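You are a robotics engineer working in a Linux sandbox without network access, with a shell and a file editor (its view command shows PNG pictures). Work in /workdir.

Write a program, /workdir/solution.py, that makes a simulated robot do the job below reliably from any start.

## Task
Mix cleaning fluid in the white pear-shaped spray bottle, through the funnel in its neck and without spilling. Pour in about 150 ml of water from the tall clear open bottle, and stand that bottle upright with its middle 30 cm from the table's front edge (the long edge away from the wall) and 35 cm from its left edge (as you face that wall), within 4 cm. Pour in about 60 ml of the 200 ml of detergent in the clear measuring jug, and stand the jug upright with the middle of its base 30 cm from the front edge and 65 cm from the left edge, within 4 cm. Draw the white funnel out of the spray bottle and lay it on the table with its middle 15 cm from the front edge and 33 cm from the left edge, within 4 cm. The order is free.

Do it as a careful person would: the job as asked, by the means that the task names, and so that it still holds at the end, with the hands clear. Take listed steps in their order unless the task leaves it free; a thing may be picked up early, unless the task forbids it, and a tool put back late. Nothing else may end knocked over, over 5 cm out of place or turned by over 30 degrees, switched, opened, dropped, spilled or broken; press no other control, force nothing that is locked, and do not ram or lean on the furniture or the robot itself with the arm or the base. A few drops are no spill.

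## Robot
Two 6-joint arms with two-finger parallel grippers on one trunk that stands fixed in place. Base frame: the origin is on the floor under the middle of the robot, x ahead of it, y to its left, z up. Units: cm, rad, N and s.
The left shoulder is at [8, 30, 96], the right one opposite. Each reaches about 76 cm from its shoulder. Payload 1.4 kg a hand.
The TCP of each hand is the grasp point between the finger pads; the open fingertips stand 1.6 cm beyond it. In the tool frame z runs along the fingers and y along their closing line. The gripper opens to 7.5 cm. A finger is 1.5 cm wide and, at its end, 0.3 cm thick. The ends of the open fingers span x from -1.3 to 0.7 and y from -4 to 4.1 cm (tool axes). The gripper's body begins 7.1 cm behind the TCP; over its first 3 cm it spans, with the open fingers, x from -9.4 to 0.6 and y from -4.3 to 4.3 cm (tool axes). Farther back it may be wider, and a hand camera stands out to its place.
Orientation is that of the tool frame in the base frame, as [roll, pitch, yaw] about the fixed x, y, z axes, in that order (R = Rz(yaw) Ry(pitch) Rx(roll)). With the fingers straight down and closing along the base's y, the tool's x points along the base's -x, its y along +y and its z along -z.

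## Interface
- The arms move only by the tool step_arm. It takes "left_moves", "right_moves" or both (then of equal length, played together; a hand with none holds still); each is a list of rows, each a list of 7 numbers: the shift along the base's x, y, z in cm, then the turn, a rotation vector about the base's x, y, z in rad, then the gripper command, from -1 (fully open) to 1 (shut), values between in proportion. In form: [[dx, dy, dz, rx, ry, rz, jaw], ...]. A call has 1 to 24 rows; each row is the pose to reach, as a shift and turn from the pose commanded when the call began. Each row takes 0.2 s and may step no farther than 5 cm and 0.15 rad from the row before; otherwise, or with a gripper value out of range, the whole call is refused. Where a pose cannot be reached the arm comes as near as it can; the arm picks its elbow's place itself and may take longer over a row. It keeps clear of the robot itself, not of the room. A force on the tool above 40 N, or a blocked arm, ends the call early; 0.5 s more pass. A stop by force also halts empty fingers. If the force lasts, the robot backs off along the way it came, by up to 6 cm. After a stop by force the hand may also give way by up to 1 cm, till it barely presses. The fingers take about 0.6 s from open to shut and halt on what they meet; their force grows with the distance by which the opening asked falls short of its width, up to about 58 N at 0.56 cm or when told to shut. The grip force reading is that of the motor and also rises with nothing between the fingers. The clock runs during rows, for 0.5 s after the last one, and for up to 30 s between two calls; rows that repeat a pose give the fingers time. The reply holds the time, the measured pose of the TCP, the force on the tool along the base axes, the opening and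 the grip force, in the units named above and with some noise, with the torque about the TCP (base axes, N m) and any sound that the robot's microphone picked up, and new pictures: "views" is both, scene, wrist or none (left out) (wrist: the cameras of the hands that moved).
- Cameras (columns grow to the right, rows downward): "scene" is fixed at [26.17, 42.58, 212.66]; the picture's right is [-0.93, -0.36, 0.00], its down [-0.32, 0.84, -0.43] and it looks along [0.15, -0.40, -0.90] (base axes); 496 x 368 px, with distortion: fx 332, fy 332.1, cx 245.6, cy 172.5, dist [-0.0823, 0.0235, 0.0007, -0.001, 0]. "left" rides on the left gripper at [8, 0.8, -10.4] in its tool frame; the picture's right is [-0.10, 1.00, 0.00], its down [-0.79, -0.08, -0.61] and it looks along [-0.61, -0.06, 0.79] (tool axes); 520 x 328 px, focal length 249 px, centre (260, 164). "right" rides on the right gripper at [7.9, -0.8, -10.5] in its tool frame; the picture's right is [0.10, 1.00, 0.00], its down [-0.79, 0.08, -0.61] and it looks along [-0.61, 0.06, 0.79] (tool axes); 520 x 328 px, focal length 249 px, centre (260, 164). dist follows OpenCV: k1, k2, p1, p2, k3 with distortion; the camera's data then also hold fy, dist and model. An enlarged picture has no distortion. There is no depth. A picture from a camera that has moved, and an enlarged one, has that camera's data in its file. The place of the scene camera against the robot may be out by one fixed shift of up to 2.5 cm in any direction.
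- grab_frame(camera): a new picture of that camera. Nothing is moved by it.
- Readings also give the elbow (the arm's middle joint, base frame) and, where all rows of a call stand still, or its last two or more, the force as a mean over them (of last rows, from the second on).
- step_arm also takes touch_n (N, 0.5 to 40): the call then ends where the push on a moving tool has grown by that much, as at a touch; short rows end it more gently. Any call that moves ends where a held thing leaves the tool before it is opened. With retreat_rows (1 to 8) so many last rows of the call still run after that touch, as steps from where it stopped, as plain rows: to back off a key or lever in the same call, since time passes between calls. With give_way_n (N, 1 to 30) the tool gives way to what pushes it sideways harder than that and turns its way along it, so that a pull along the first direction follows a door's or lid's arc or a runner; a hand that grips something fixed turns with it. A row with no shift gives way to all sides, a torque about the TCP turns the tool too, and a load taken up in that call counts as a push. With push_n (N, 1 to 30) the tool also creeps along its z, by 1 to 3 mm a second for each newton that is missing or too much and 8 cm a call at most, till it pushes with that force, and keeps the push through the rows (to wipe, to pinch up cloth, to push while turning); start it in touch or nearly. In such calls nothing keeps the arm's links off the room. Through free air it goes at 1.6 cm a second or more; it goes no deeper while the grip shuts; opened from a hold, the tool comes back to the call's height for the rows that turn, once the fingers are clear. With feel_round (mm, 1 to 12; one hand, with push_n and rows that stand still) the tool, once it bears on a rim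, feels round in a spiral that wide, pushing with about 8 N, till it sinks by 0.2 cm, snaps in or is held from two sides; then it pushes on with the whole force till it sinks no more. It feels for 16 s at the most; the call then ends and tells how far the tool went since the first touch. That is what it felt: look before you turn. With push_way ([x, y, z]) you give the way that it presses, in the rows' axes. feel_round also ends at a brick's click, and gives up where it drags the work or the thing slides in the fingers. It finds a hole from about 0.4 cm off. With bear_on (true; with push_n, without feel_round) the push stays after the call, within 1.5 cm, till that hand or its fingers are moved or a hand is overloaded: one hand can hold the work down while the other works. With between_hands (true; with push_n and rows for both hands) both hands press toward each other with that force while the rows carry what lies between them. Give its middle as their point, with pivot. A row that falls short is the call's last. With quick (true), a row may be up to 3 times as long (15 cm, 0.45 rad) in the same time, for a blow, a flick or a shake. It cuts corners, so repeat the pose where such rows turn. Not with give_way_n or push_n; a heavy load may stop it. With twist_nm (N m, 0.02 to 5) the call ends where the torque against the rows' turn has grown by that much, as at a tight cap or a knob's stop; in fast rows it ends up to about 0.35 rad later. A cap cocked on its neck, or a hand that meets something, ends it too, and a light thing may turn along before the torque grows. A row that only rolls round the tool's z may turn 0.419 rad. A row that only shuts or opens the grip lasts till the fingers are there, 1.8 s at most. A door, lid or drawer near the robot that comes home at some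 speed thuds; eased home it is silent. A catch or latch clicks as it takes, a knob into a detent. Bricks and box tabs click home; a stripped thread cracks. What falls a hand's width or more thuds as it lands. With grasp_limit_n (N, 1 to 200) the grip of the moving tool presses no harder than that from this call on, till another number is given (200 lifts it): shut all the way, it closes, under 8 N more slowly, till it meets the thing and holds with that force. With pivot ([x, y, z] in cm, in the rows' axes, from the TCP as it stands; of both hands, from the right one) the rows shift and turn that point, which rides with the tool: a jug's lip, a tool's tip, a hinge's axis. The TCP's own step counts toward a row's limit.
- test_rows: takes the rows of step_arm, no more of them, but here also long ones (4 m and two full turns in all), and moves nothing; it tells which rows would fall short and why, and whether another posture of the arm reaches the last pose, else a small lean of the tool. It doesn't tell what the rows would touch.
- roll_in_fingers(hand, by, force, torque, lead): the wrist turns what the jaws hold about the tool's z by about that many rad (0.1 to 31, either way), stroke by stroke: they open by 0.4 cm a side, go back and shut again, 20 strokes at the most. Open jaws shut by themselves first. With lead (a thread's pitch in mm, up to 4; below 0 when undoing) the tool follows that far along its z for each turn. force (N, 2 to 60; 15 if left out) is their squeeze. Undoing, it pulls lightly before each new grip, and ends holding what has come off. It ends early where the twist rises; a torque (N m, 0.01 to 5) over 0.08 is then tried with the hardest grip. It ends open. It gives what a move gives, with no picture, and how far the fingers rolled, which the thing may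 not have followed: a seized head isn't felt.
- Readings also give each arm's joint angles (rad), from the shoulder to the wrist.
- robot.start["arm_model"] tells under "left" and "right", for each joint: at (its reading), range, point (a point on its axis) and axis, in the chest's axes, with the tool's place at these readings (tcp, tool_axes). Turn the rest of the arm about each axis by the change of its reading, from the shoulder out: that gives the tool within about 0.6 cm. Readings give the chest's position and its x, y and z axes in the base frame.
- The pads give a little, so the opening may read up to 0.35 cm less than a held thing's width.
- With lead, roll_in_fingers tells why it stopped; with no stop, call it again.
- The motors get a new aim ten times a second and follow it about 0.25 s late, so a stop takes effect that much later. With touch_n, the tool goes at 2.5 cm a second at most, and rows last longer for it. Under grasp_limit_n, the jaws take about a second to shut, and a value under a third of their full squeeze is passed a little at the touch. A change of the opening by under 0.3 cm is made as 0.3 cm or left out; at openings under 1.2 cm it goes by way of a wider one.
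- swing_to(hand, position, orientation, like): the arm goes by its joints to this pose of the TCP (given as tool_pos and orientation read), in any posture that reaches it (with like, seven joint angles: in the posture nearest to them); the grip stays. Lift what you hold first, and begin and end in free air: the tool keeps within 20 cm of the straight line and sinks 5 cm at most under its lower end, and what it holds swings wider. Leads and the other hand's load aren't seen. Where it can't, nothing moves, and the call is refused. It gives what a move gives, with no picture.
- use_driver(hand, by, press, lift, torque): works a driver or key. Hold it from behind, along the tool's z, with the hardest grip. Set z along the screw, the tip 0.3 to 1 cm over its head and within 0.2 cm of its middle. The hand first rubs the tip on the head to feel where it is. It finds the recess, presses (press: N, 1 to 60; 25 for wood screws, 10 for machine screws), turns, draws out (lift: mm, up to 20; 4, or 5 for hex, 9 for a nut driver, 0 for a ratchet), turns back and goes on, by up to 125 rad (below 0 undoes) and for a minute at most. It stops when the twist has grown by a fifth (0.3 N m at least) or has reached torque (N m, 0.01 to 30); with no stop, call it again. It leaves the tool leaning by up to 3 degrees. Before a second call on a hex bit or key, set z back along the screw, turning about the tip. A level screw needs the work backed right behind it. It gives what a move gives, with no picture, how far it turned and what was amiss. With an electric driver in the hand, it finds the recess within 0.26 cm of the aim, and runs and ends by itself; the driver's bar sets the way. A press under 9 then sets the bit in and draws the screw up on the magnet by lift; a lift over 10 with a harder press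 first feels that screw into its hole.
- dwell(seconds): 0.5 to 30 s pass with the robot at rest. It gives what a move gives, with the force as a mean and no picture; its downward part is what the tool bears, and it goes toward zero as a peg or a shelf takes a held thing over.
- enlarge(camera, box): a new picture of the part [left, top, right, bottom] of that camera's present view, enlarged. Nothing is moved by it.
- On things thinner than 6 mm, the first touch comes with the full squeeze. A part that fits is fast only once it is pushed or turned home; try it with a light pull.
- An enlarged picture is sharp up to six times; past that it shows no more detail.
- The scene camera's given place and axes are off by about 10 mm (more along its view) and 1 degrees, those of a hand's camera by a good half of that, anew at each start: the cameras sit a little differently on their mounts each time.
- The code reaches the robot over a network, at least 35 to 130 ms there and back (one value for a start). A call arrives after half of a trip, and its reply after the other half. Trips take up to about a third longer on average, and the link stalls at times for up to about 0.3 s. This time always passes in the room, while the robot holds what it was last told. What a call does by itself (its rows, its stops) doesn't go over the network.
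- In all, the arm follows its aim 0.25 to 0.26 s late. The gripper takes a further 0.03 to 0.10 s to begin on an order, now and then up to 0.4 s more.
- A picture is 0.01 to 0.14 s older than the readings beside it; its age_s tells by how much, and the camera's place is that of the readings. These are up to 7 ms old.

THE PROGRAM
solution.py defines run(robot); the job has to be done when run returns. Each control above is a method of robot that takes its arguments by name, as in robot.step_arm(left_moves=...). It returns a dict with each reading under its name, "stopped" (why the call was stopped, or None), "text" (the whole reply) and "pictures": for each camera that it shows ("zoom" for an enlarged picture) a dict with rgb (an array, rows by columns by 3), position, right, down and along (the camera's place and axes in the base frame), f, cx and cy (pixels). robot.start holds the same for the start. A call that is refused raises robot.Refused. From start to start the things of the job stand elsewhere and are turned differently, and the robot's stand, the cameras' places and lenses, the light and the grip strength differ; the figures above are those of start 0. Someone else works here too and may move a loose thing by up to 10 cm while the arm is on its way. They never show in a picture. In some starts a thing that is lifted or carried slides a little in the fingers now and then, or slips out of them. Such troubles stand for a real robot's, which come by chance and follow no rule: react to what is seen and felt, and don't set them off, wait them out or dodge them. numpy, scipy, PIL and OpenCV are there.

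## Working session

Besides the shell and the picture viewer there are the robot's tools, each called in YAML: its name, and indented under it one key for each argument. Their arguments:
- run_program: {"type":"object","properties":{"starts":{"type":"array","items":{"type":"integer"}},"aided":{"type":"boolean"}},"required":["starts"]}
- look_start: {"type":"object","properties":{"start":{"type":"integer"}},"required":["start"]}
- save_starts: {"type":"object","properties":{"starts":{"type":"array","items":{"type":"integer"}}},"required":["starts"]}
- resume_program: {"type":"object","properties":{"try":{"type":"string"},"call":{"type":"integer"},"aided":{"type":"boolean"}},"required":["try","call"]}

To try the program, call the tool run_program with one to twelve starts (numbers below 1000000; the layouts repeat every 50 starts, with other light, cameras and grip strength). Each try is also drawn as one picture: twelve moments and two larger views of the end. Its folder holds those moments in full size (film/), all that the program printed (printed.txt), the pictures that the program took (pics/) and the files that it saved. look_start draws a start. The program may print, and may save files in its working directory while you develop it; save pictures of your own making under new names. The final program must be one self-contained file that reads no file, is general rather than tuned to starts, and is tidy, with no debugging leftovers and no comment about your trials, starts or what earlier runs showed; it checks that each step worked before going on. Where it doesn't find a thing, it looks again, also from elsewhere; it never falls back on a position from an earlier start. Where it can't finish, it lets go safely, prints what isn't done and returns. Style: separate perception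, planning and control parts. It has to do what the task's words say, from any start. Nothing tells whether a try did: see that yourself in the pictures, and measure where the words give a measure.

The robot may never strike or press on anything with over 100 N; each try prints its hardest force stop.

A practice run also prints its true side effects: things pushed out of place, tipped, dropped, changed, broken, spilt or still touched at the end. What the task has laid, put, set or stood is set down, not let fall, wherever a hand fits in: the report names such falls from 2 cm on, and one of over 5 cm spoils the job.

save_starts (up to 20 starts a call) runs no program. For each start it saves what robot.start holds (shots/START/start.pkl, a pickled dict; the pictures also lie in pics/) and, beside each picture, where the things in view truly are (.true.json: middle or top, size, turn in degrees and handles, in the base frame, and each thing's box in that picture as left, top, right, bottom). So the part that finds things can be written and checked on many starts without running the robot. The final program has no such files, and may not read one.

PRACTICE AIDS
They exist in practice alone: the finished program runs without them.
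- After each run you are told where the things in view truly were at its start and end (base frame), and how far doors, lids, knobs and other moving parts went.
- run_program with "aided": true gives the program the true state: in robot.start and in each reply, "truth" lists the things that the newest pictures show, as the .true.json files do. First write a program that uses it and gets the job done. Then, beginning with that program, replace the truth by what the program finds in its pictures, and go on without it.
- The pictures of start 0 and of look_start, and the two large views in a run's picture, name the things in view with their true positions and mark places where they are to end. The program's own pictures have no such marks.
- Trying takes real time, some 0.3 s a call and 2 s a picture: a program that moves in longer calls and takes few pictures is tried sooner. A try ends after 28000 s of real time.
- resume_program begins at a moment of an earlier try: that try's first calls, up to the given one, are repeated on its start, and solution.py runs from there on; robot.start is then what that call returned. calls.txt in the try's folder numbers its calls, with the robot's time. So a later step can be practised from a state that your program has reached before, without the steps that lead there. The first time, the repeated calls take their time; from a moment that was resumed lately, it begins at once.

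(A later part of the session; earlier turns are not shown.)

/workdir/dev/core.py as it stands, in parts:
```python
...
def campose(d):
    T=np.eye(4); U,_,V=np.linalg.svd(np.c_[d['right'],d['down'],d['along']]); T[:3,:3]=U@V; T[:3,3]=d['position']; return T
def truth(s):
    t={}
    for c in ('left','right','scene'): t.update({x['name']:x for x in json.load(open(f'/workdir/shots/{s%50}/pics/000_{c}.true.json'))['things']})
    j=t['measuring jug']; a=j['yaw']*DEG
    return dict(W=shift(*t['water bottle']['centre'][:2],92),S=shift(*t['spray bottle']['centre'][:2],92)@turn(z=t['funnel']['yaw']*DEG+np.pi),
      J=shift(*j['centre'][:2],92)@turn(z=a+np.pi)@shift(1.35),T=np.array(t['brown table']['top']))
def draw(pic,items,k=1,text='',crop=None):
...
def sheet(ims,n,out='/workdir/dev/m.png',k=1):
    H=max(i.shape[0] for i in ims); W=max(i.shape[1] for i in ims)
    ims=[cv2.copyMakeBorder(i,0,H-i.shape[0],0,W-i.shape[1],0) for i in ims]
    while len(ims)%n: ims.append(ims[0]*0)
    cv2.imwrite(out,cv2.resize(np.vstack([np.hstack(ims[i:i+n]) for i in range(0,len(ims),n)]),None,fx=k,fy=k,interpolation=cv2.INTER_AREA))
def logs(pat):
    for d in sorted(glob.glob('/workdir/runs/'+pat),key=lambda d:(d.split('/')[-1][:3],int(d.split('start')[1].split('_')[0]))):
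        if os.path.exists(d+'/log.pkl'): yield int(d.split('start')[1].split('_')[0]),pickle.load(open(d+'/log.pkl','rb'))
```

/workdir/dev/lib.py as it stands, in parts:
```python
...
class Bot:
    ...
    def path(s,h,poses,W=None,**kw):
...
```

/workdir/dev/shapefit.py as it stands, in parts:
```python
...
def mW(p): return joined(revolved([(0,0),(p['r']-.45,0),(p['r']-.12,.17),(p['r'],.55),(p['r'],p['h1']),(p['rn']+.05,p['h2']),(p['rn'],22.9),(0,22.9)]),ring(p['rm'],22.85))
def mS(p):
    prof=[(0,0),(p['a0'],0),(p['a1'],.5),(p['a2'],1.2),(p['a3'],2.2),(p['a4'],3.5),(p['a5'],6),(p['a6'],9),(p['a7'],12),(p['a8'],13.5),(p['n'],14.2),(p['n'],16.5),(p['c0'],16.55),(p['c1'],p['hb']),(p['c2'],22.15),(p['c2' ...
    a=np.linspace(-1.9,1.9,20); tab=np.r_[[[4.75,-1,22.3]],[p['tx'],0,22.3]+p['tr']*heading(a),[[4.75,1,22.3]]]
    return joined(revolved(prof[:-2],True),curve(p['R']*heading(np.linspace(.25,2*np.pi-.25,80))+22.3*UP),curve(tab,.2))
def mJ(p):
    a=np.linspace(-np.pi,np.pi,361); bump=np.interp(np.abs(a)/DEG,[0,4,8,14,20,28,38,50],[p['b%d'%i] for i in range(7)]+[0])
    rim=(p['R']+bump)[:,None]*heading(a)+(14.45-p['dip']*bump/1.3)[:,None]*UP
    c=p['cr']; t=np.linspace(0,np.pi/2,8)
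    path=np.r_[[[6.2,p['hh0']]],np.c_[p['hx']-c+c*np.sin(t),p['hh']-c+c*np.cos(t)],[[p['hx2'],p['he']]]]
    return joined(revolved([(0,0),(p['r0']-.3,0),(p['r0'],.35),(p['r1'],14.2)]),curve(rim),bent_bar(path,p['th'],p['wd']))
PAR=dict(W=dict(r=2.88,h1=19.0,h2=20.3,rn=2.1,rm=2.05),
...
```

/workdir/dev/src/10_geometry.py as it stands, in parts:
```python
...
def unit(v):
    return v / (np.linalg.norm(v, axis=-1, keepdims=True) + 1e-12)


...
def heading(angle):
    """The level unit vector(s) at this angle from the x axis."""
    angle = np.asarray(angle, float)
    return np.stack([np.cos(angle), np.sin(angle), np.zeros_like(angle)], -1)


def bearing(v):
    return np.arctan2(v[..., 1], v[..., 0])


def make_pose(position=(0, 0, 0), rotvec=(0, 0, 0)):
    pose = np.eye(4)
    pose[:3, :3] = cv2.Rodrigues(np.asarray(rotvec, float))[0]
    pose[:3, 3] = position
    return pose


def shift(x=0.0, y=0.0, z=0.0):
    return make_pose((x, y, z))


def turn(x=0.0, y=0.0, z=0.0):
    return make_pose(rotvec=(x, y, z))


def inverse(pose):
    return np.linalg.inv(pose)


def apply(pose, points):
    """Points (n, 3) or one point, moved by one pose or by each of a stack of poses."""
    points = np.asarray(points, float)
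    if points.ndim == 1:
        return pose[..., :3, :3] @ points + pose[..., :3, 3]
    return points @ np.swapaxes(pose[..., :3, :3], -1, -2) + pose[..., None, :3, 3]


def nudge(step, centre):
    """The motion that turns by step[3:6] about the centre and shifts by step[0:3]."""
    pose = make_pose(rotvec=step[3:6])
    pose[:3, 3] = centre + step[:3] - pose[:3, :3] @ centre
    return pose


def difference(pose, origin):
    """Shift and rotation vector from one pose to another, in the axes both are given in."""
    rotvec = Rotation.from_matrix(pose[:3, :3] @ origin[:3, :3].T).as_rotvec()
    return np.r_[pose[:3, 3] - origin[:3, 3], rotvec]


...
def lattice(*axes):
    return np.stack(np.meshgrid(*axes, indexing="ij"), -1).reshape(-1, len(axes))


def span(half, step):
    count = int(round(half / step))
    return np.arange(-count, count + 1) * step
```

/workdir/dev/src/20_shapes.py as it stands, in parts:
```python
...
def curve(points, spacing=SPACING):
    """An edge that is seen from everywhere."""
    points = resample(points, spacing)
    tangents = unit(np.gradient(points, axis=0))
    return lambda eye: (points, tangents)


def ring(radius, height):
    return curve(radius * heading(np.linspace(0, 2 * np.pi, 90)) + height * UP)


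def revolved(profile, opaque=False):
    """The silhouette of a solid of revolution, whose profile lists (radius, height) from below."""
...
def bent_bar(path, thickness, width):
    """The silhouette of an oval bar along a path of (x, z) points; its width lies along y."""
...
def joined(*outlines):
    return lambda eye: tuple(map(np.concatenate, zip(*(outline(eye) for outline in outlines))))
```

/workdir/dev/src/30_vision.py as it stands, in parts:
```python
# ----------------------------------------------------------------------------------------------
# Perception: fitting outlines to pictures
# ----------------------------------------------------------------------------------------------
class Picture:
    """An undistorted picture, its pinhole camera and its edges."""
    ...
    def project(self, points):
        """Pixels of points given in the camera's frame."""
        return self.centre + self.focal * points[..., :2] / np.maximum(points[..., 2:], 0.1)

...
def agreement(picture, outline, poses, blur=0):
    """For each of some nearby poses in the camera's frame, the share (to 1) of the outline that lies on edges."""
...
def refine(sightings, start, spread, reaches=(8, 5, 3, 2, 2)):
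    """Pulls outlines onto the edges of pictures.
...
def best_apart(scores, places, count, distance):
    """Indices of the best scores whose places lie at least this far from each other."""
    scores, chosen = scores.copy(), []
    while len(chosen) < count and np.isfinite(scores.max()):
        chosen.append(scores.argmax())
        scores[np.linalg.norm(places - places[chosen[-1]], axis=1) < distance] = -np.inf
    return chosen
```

View /workdir/dev/mJ.png

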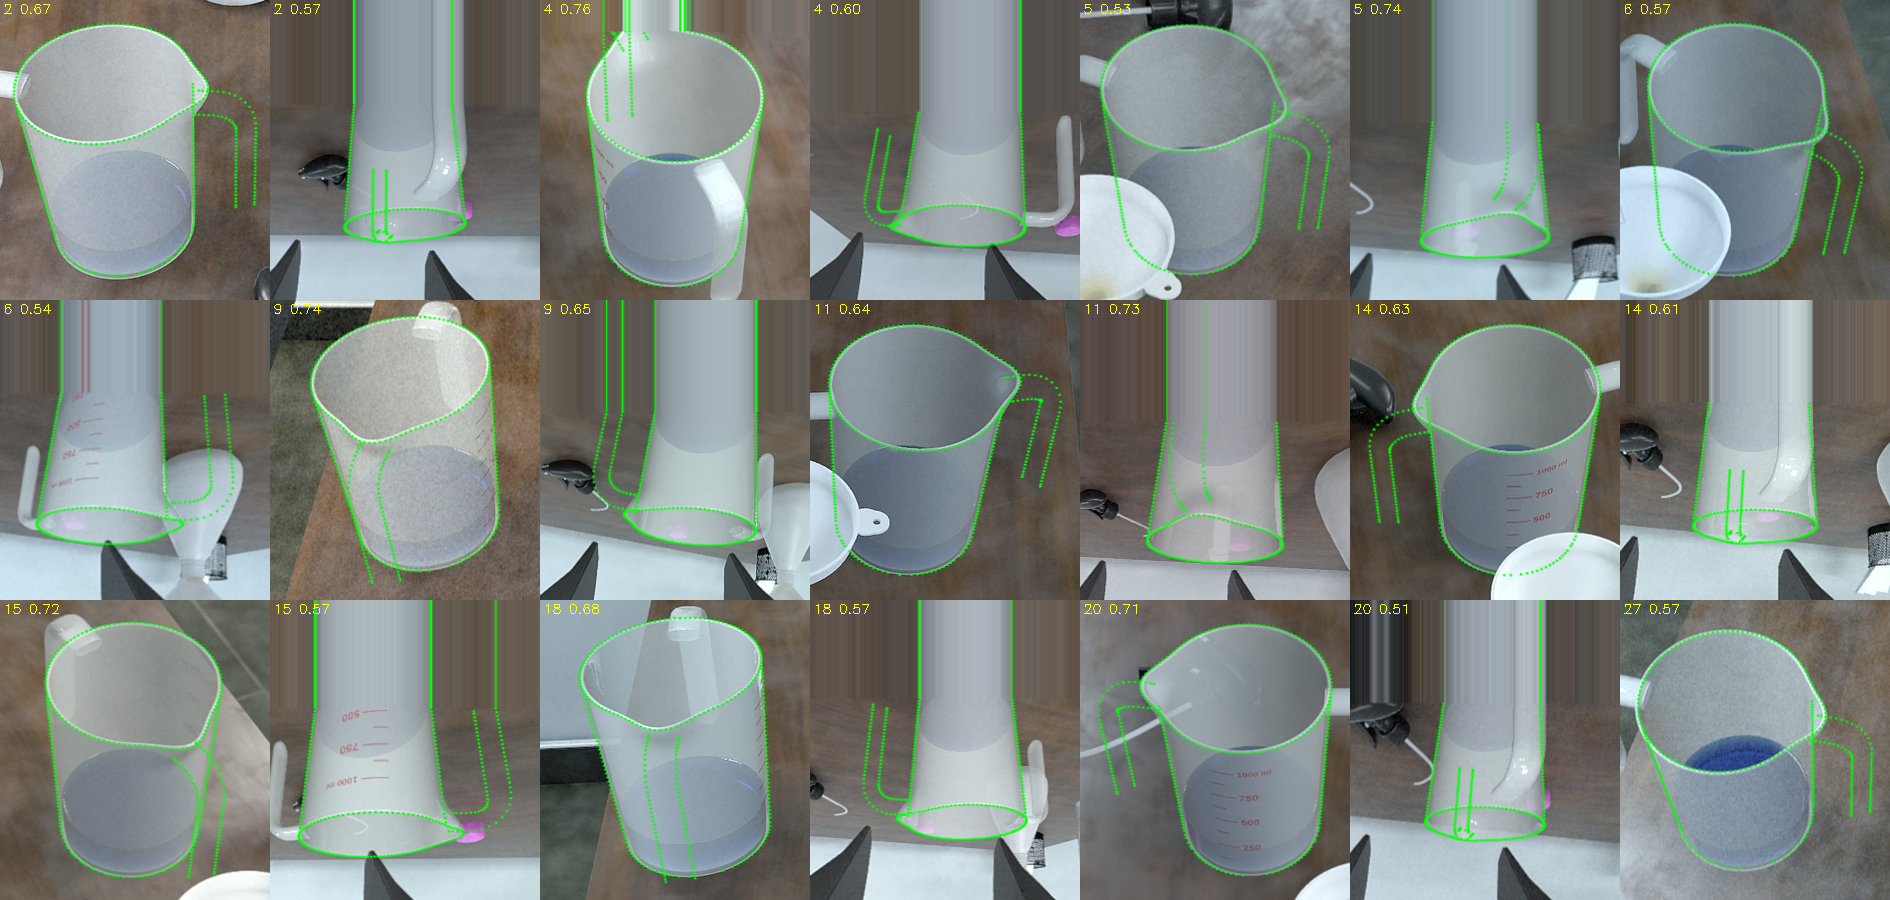

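```bash
cd /workdir && rm dev/par.json && sed -i "s/bent_bar(path,/bent_bar(path*[-1,1],/" dev/shapefit.py && for n in J S W; do python3 dev/shapefit.py $n 12 | tail -3; done; python3 -c "
import cv2,numpy as np
cv2.imwrite('dev/m.png',np.vstack([cv2.imread('dev/mJ.png')[300:600],cv2.imread('dev/mS.png')[:300],cv2.imread('dev/mW.png')[:600]]))"
```

```text
{'R': 5.917, 'b0': 1.199, 'b1': 1.104, 'b2': 0.947, 'b3': 0.603, 'b4': 0.289, 'b5': 0.066, 'b6': -0.002, 'dip': 0.029, 'cr': 1.867, 'hh0': 13.239, 'hh': 13.348, 'hx': 9.541, 'hx2': 9.23, 'he': 3.435, 'r0': 5.014, 'r1': 5.908, 'th': 1.123, 'wd': 2.192}
[(2, 0, 0.89), (2, 1, 0.83), (4, 0, 0.9), (4, 1, 0.9), (5, 0, 0.72), (5, 1, 0.75), (6, 0, 0.76), (6, 1, 0.79), (9, 0, 0.78), (9, 1, 0.83), (11, 0, 0.76), (11, 1, 0.77), (14, 0, 0.84), (14, 1, 0.83), (15, 0, 0.83), (15, 1, 0.84), (18, 0, 0.83), (18, 1, 0.77), (20, 0, 0.94), (20, 1, 0.72), (27, 0, 0.74), (27, 1, 0.78), (38, 0, 0.83), (38, 1, 0.81), (7, 1, 0.54)]
scene depth errs [-2.58 -2.52  0.46 -1.7  -1.64 -2.15 -2.23 -1.68 -3.26 -0.52 -2.05 -3.73]
{'a0': 4.238, 'a1': 4.909, 'a2': 5.271, 'a3': 5.416, 'a4': 5.332, 'a5': 4.69, 'a6': 3.586, 'a7': 2.365, 'a8': 1.773, 'n': 1.329, 'c0': 0.946, 'c1': 4.707, 'hb': 21.202, 'c2': 4.573, 'R': 4.943, 'tx': 5.714, 'tr': 0.968}
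[(2, 0, 0.91), (2, 1, 0.41), (4, 0, 0.95), (4, 1, 0.64), (5, 0, 0.9), (5, 1, 0.49), (6, 0, 0.94), (6, 1, 0.62), (9, 0, 0.91), (9, 1, 0.61), (11, 0, 0.94), (11, 1, 0.63), (14, 0, 0.95), (14, 1, 0.62), (15, 0, 0.83), (15, 1, 0.57), (18, 0, 0.92), (18, 1, 0.54), (20, 0, 0.94), (20, 1, 0.57), (27, 0, 0.89), (27, 1, 0.57), (38, 0, 0.88), (38, 1, 0.55), (7, 1, 0.66)]
scene depth errs [-0.78 -1.25  1.3  -0.63 -0.61 -0.4  -0.41  0.04 -2.12  0.35 -1.27 -2.1 ]
{'r': 2.865, 'h1': 19.01, 'h2': 20.307, 'rn': 2.118, 'rm': 2.108}
[(2, 0, 0.41), (2, 1, 0.64), (4, 0, 0.69), (4, 1, 0.77), (5, 0, 0.52), (5, 1, 0.69), (6, 0, 0.62), (6, 1, 0.63), (9, 0, 0.48), (9, 1, 0.76), (11, 0, 0.7), (11, 1, 0.72), (14, 0, 0.68), (14, 1, 0.68), (15, 0, 0.66), (15, 1, 0.75), (18, 0, 0.55), (18, 1, 0.77), (20, 0, 0.63), (20, 1, 0.73), (27, 0, 0.48), (27, 1, 0.61), (38, 0, 0.68), (38, 1, 0.76), (7, 1, 0.83)]
scene depth errs [ 0.05 -0.17  1.2   0.57  0.56  0.81  0.06  1.52 -1.09 -0.36  0.4  -0.67]
```

View /workdir/dev/m.png

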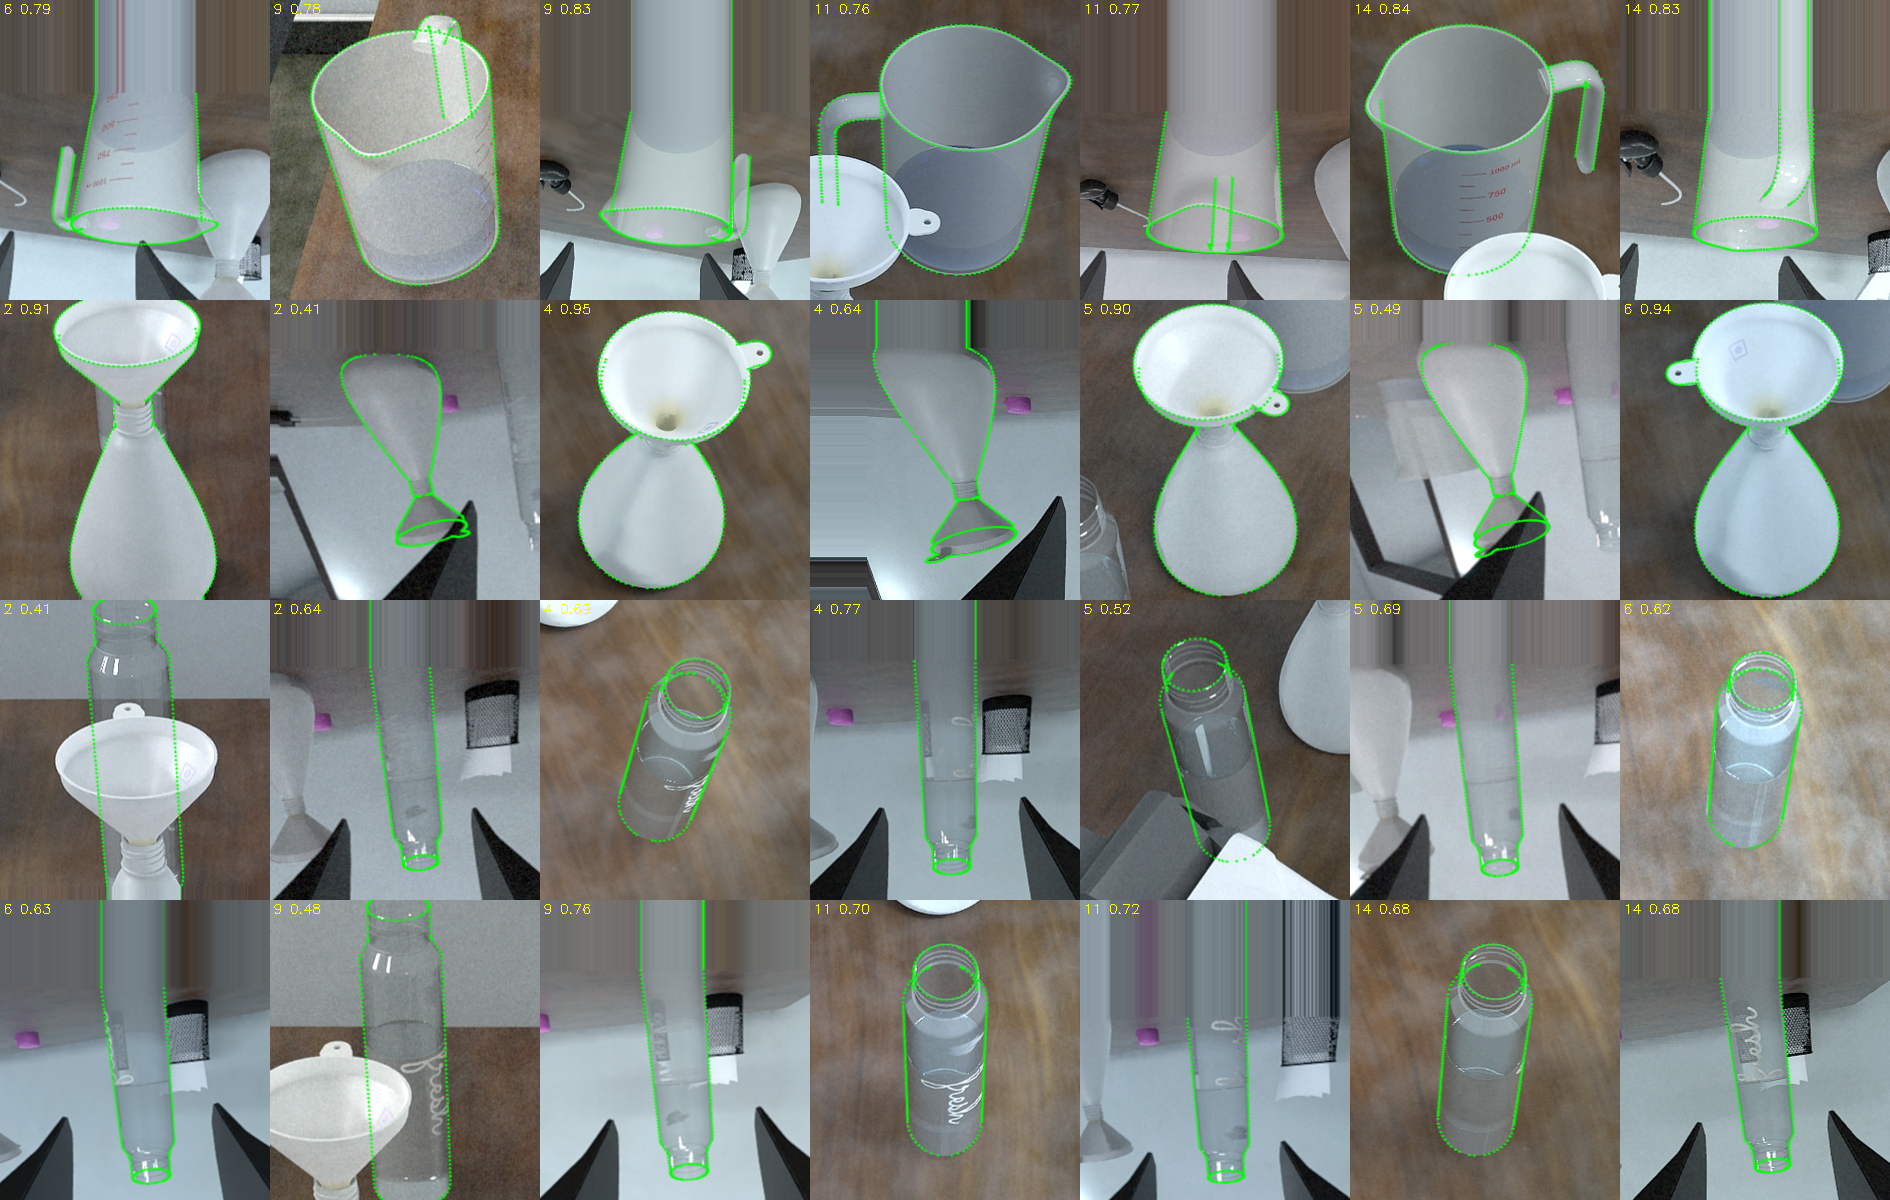

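```bash
cd /workdir && cat > dev/src/25_things.py <<'E'
def jug_rim():
    angle = np.linspace(-np.pi, np.pi, 361)
    return curve((5.97 + spout_bulge(angle))[:, None] * heading(angle) + 14.47 * UP)


def spout_bulge(angle):
    """How far the jug's rim stands out at this angle from its spout."""
    return np.interp(np.abs(angle) / DEG, [0, 4, 8, 14, 20, 28, 36], [1.22, 1.14, 0.96, 0.61, 0.29, 0.07, 0])


def funnel_rim(height):
    """The funnel's rim with its tab, which points along x. From below, the cone hides the far side."""
    tab = np.r_[[[4.75, -1, 0]], [5.72, 0, 0] + 0.96 * heading(np.linspace(-1.8, 1.8, 20)), [[4.75, 1, 0]]]
    whole = joined(curve(4.87 * heading(np.linspace(0.25, 2 * np.pi - 0.25, 80)) + height * UP),
                   curve(tab + height * UP, 0.2))

    def outline(eye):
        points, tangents = whole(eye)
        seen = (eye[2] > height) | (((eye - points) * points)[:, :2].sum(1) > 0)
        return points[seen], tangents[seen]

    return outline


def column(*levels):
    """Balls (x, y, z, radius) on the axis, from (height, radius) pairs."""
    return np.array([(0, 0, height, radius) for height, radius in levels], float)


def wreath(distance, height, radius, count):
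    centres = distance * heading(np.arange(count) * 2 * np.pi / count) + height * UP
    return np.c_[centres, np.full(count, radius)]


def place_balls(pose, balls):
    centres = apply(pose, balls[:, :3])
    return np.concatenate([centres, np.broadcast_to(balls[:, 3:], centres[..., :1].shape)], -1)


class Thing:
    """What is known of a thing beforehand: its outline, and balls that fill it, for keeping clear."""

    def __init__(self, name, height, balls, body, outline=None):
        self.name = name
        self.middle = height / 2 * UP
        self.balls = balls
        self.body = body                    # the part of the outline that is the same all round
        self.outline = outline or body
        self.round = outline is None


class Vessel(Thing):
    """A thing that is poured from, over a lip on its +x side."""

    def __init__(self, name, height, balls, body, outline, bore, lip, bulge=None):
        super().__init__(name, height, balls, body, outline)
        self.bore = np.array(bore, float)   # (inner radius, height) from the floor up
        self.lip = np.array(lip, float)
        size = 0.2
        cells = lattice(span(7.2, size), span(6, size), np.arange(self.bore[0, 1] + size / 2, height, size))
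        wall = self.radius_at(cells[:, 2]) + (bulge(cells) if bulge else 0)
        inside = cells[np.hypot(cells[:, 0], cells[:, 1]) < wall]
        self._strips, counts = np.unique(inside[:, ::2], axis=0, return_counts=True)
        self._volumes = counts * size ** 3
        self._size = size

    def radius_at(self, height):
        return np.interp(height, self.bore[:, 1], self.bore[:, 0])

    def volume_under(self, point, tilt):
        """What the vessel holds, tipped toward its lip, with the surface through this point."""
        depth = (point[::2] - self._strips) @ [-np.sin(tilt), np.cos(tilt)]
        return float(self._volumes @ np.clip(depth / self._size + 0.5, 0, 1))

    def tilt_keeping(self, volume):
        """The tilt at which just this much stays in."""
        tilts = np.arange(100, 10, -1) * DEG
        return float(np.interp(volume, [self.volume_under(self.lip, tilt) for tilt in tilts], tilts))


TABLE_HEIGHT = 92.0
TABLE_DEPTH, TABLE_WIDTH, TABLE_THICKNESS = 81.0, 120.0, 2.5

FUNNEL_SEAT = 12.6      # height of the funnel's tip in the spray bottle
FUNNEL_HEIGHT = 9.7
FUNNEL_CONE = [(1.08, 3.95), (4.6, 8.55), (4.66, 9.55)]
FUNNEL_BALLS = np.r_[column((0.6, 0.7), (2, 0.8), (3.4, 1.1), (5.5, 2.0)), wreath(2.3, 7.3, 1.4, 8),
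                     wreath(3.9, 8.8, 1.1, 16), [[5.8, 0, 9.3, 0.9]]]
FUNNEL = Thing("funnel", FUNNEL_HEIGHT, FUNNEL_BALLS, None,
               joined(revolved([(0, 0), (0.5, 0), (0.72, 3.2)] + FUNNEL_CONE, True), funnel_rim(FUNNEL_HEIGHT)))

SPRAYER_WALL = revolved([(0, 0), (4.22, 0), (4.89, 0.5), (5.25, 1.2), (5.4, 2.2), (5.32, 3.5), (4.68, 6), (3.57, 9),
                         (2.35, 12), (1.76, 13.5), (1.33, 14.2), (1.33, 16.5)]
                        + [(radius, height + FUNNEL_SEAT) for radius, height in FUNNEL_CONE], True)
SPRAYER_BALLS = column((3, 5.6), (7, 4.3), (10, 3.2), (12.8, 2.2), (15.3, 1.7))
SPRAYER = Thing("spray bottle", FUNNEL_SEAT + FUNNEL_HEIGHT,
                np.r_[SPRAYER_BALLS, place_balls(shift(z=FUNNEL_SEAT), FUNNEL_BALLS)],
                joined(SPRAYER_WALL, ring(4.87, FUNNEL_SEAT + FUNNEL_HEIGHT)),
                joined(SPRAYER_WALL, funnel_rim(FUNNEL_SEAT + FUNNEL_HEIGHT)))

BOTTLE = Vessel("water bottle", 22.9,
                np.r_[column(*((height, 3.05) for height in np.linspace(3, 18.4, 8))),
                      wreath(1.9, 1, 1.2, 6), wreath(1.3, 22.1, 1.0, 6)],
                joined(revolved([(0, 0), (2.42, 0), (2.75, 0.17), (2.87, 0.55), (2.87, 19.0), (2.17, 20.3),
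                                 (2.12, 22.9), (0, 22.9)]), ring(2.11, 22.85)), None,
                bore=[(2.75, 0.3), (2.75, 19.0), (1.98, 20.3), (1.98, 22.9)], lip=(2.0, 0, 22.9))

JUG_WALL = revolved([(0, 0), (4.75, 0), (5.05, 0.35), (5.95, 14.2)])
JUG_HANDLE = [(-6.2, 13.27), (-7.75, 13.38), (-8.45, 13.24), (-9.05, 12.83), (-9.46, 12.22), (-9.6, 11.5), (-9.3, 3.4)]
JUG = Vessel("measuring jug", 14.5,
             np.r_[wreath(3.6, 1.6, 1.9, 10), wreath(3.4, 5, 2.3, 8), wreath(3.6, 9, 2.3, 8),
                   wreath(4.5, 13, 1.7, 14), [[6.2, 0, 13.7, 1.0], [-7.3, 0, 13.2, 1.2]],
                   [(-9.4, 0, height, 1.2) for height in np.linspace(3.8, 12.5, 6)]],
             joined(JUG_WALL, ring(5.97, 14.47)), joined(JUG_WALL, jug_rim(), bent_bar(JUG_HANDLE, 1.1, 2.15)),
             bore=[(4.85, 0.3), (5.77, 14.5)], lip=(7.0, 0, 14.5),
             bulge=lambda cells: spout_bulge(bearing(cells)) * np.clip((cells[:, 2] - 10.5) / 4, 0, 1))


def table_outline(eye):
    """The table's silhouette. Its frame lies at the front left corner of the top; x points to the wall."""
    corners = np.array([(0, 0, 0), (0, -TABLE_WIDTH, 0), (TABLE_DEPTH, -TABLE_WIDTH, 0), (TABLE_DEPTH, 0, 0)])
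    edges = []
    for start, end in zip(corners, np.roll(corners, -1, 0)):
        along = unit(end - start)
        drop = TABLE_THICKNESS * UP * (np.cross(along, UP) @ (eye - start) > 0)
        edges.append(curve([start + 5 * along - drop, end - 5 * along - drop], 1.0))
    return joined(*edges)(eye)
E
cat > dev/src/34_scene.py <<'E'
# ----------------------------------------------------------------------------------------------
# Perception: the scene camera
# ----------------------------------------------------------------------------------------------


class Trouble(Exception):
    """A step did not work."""


def camera_pose(data):
    pose = make_pose(data["position"])
    pose[:3, :3] = Rotation.from_matrix(np.c_[data["right"], data["down"], data["along"]]).as_matrix()
    return pose


def standing(places):
    """Poses of a thing upright on the table, from rows of (x, y, yaw)."""
    places = np.atleast_2d(places)
    poses = np.tile(shift(z=TABLE_HEIGHT), (len(places), 1, 1))
    poses[:, :2, 3] = places[:, :2]
    poses[:, :3, 0], poses[:, :3, 1] = heading(places[:, 2]), heading(places[:, 2] + np.pi / 2)
    return poses


class SceneCamera:
    """The fixed camera. The table's edges put its pose right; then it finds what stands on the table."""

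    ZOOM = 2.6

    def __init__(self, robot):
        self.robot = robot
        self.data = robot.start["pictures"]["scene"]
        self.pose = camera_pose(self.data)
        self.size = np.array(self.data["rgb"].shape[1::-1])
        self.centre = np.array([self.data["cx"], self.data["cy"]])

    def _enlarge(self, corner, size):
        box = [int(value) for value in np.r_[corner, corner + size]]
        return self.robot.enlarge(camera="scene", box=box)["pictures"]["zoom"]

    def panorama(self):
        """The whole view, put together from nine enlarged pictures."""
        size = tuple(int(side) for side in self.size * self.ZOOM)
        focal, centre = self.data["f"] * self.ZOOM, self.centre * self.ZOOM
        rgb, missing = np.zeros((size[1], size[0], 3), np.uint8), np.ones(size[::-1], np.uint8)
        for corner in lattice([0, 0.32, 0.64], [0, 0.32, 0.64]):
            part = self._enlarge(corner * self.size, 0.36 * self.size)
            scale = focal / part["f"]
            warp = np.c_[scale * np.eye(2), centre - scale * np.array([part["cx"], part["cy"]])]
            filled = cv2.erode((part["rgb"].max(2) > 0).astype(np.uint8), np.ones((3, 3)), borderValue=0)
            fresh = cv2.warpAffine(filled, warp, size, flags=cv2.INTER_NEAREST) * missing > 0
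            rgb[fresh] = cv2.warpAffine(np.asarray(part["rgb"], np.uint8), warp, size)[fresh]
            missing[fresh] = 0
        picture = Picture(rgb, focal, centre)
        picture.hidden = cv2.dilate(missing, np.ones((9, 9)))
        return picture

    def close_up(self, point, half):
        """An enlarged picture that reaches this far to each side of the point."""
        local = apply(inverse(self.pose), point)
        ray = local[:2] / local[2]
        pixel = self.centre + self.data["f"] * ray * (1 + self.data.get("dist", [0])[0] * ray @ ray)
        size = self.size * min(1.0, 2 * half * self.data["f"] / local[2] / self.size[1])
        part = self._enlarge(np.clip(pixel - size / 2, 0, self.size - size), size)
        return Picture(part["rgb"], part["f"], (part["cx"], part["cy"]))

    def find_table(self, panorama):
        """The pose of the table's front left corner. Also corrects the camera's own pose."""
        small = cv2.resize(panorama.rgb, None, fx=1 / 3, fy=1 / 3, interpolation=cv2.INTER_AREA) + 6
        warmth = 150 * np.log(small[..., :1] / small[..., 1:2])
        coarse = Picture(np.dstack([warmth, warmth, 20 * np.log(small[..., 1:2])]),
                         panorama.focal / 3, (panorama.centre - 1) / 3)
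        coarse.hidden = cv2.dilate(cv2.resize(panorama.hidden, small.shape[1::-1]), np.ones((5, 5)))
        given = camera_pose(self.data)
        places = lattice(np.arange(15, 55, 1.0), np.arange(5, 85, 1.0), [0])
        scores = agreement(coarse, table_outline, inverse(given) @ standing(places), 3)
        spread = [1.5] * 3 + [1.2 * DEG] * 3 + [500, 500, 0.3 * DEG]

        def seen_in(picture):
            return lambda x: [(picture, table_outline, inverse(nudge(x, given[:3, 3]) @ given) @ standing(x[6:])[0])]

        fits = [refine(seen_in(coarse), np.r_[np.zeros(6), places[i]], spread, (12, 8, 5, 3, 2))
                for i in best_apart(scores, places, 5, 3)]
        values, quality = max(fits, key=lambda fit: fit[1])
        if quality < 0.4:
            raise Trouble("the table's edges were not found")
        values, _ = refine(seen_in(panorama), values, spread, (4, 3, 2))
        self.pose = nudge(values, given[:3, 3]) @ given
        return standing(values[6:])[0]

    def mask(self, picture, balls):
        """Leaves out of the fits what these balls cover."""
        centres = apply(inverse(self.pose), balls[:, :3])
        for pixel, radius in zip(picture.project(centres), picture.focal * balls[:, 3] / centres[:, 2]):
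            cv2.circle(picture.hidden, (int(pixel[0]), int(pixel[1])), int(radius), 1, -1)

    def find(self, picture, thing, spots):
        """The best place for the thing, upright on one of these (x, y) spots, and how well it fits."""
        view = inverse(self.pose)
        places = np.c_[spots, np.zeros(len(spots))]
        blocks = np.unique((spots - spots.min(0)) // 16, axis=0, return_inverse=True)[1].ravel()
        scores = np.zeros(len(places))
        for block in range(blocks.max() + 1):
            scores[blocks == block] = agreement(picture, thing.body, view @ standing(places[blocks == block]), 1.5)
        spread = [3, 3, 0.25, 0.6 * DEG, 0.6 * DEG, 20 * DEG]

        def settle(pose, outline, reaches):
            values, quality = refine(lambda x: [(picture, outline, view @ nudge(x, pose[:3, 3]) @ pose)],
                                     np.zeros(6), spread, reaches)
            return nudge(values, pose[:3, 3]) @ pose, quality

        fits = []
        for index in best_apart(scores, places, 8, 1.2):
            pose, quality = settle(standing(places[index])[0], thing.body, (6, 4, 2))
            if not thing.round:
                turned = pose @ np.array([turn(z=angle) for angle in np.arange(0, 360, 3) * DEG])
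                marks = [agreement(picture, thing.outline, view @ each[None])[0] for each in turned]
                pose, quality = settle(turned[np.argmax(marks)], thing.outline, (3, 2))
            fits.append((pose, quality))
            if quality > 0.75:
                break
        pose, quality = max(fits, key=lambda fit: fit[1])
        middle, eye = apply(pose, thing.middle), self.pose[:3, 3]
        middle = eye + (middle - eye) * (TABLE_HEIGHT + thing.middle[2] - eye[2]) / (middle - eye)[2]
        return standing([*middle[:2], bearing(pose[:3, 0])])[0], quality
E
cat > dev/t_scene.py <<'E'
import sys,time; sys.path.insert(0,'/workdir/dev')
from core import *
class Fake:
    def __init__(s,st,L): s.start=pickle.load(open(f'/workdir/shots/{st}/start.pkl','rb')); s.t=iter([e['pic'] for e in L if e['tag']=='tile'])
    def enlarge(s,**k): return {'pictures':{'zoom':next(s.t)}}
ims=[]
for s,L in logs('010*'):
    t0=time.time(); cam=SceneCamera(Fake(s,L)); pan=cam.panorama(); T=cam.find_table(pan); tr=truth(s); V=inverse(cam.pose)
    et=T[:2,3]-(tr['T'][:2]+[-40.5,60]); out='%2d table err %s q %.2f dz %.1f'%(s,et,agreement(pan,table_outline,(V@T)[None])[0],cam.pose[2,3]-cam.data['position'][2])
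    items=[(table_outline,V@T)]
    spots=T[:2,3]+lattice(np.arange(1,50,.5),np.arange(-110,-2,.5))
    for n,th in(('S',SPRAYER),('J',JUG),('W',BOTTLE)):
        p,q=cam.find(pan,th,spots); d=difference(p,tr[n]); out+=' | %s %s %4.0f q %.2f'%(n,d[:2]-et,d[5]/DEG*(n!='W'),q); items.append((th.outline,V@p))
        spots=spots[np.linalg.norm(spots-p[:2,3],axis=1)>7]
        if n!='W': cam.mask(pan,place_balls(p,th.balls))
        out+='/%.2f'%cam.find(pan,th,spots)[1]
    print(out,'%.1fs'%(time.time()-t0)); ims.append(draw(pan,items,1,str(s)))
sheet([ims[i] for i in(0,2)],2,k=.7)
E
python3 dev/t_scene.py
```

```text
 2 table err [ 0.61 -0.81] q 0.89 dz -0.6 | S [-0.08 -0.38]   -1 q 0.92/0.25 | J [ 0.02 -0.29]   -0 q 0.89/0.33 | W [ 0.   -0.42]    0 q 0.47/0.28 3.7s
 4 table err [ 1.29 -2.26] q 0.78 dz -2.2 | S [-0.24  0.39]   -0 q 0.95/0.34 | J [-0.41  0.21]   -0 q 0.90/0.31 | W [-0.14  0.34]    0 q 0.64/0.41 3.4s
 5 table err [ 2.37 -1.81] q 0.73 dz 0.7 | S [-0.53  0.1 ]   -0 q 0.90/0.29 | J [-0.45  0.11]   -1 q 0.75/0.32 | W [-0.41 -0.04]    0 q 0.48/0.26 3.8s
 6 table err [ 1.74 -1.75] q 0.65 dz -1.0 | S [-0.11  0.67]   -0 q 0.93/0.35 | J [-0.28  0.64]    0 q 0.84/0.30 | W [-0.12  0.73]    0 q 0.58/0.29 3.5s
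 9 table err [-0.02 -0.29] q 0.78 dz -0.4 | S [-0.13 -0.44]   -0 q 0.93/0.25 | J [-0.12 -0.53]    0 q 0.79/0.30 | W [-0.16  0.06]    0 q 0.55/0.32 3.5s
11 table err [ 0.75 -0.22] q 0.75 dz -1.3 | S [-0.11 -0.26]   -0 q 0.89/0.35 | J [-0.15 -0.17]   -0 q 0.87/0.24 | W [-0.05 -0.4 ]    0 q 0.67/0.36 3.6s
14 table err [ 0.36 -0.58] q 0.71 dz -0.5 | S [-0.11  0.92]   -0 q 0.93/0.30 | J [-0.06  0.72]   -1 q 0.85/0.28 | W [-0.09  0.89]    0 q 0.65/0.49 3.5s
15 table err [ 4.63 -1.85] q 0.71 dz 0.6 | S [-0.36  0.6 ]   -0 q 0.78/0.32 | J [-0.29  0.96]   -0 q 0.80/0.26 | W [-0.36  0.42]    0 q 0.57/0.24 3.5s
18 table err [ 1.66 -1.03] q 0.87 dz -2.2 | S [-0.11 -0.41]   -0 q 0.93/0.28 | J [-0.08 -0.46]   -0 q 0.80/0.42 | W [-0.2  -0.05]   -0 q 0.65/0.42 3.5s
20 table err [-0.89 -2.37] q 0.75 dz -0.3 | S [-0.05  0.58]   -0 q 0.93/0.36 | J [0.08 0.42]    0 q 0.91/0.34 | W [-0.    0.59]    0 q 0.61/0.33 3.5s
27 table err [0.91 0.41] q 0.78 dz -1.4 | S [-0.11 -0.51]    0 q 0.89/0.26 | J [ 0.14 -0.41]    1 q 0.72/0.34 | W [-0.37 -0.25]    0 q 0.60/0.33 3.7s
38 table err [-1.1   0.54] q 0.68 dz -0.8 | S [0.02 0.88]   -0 q 0.90/0.27 | J [0.11 0.65]   -1 q 0.89/0.37 | W [0.1 0.8]    0 q 0.68/0.37 3.6s
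```

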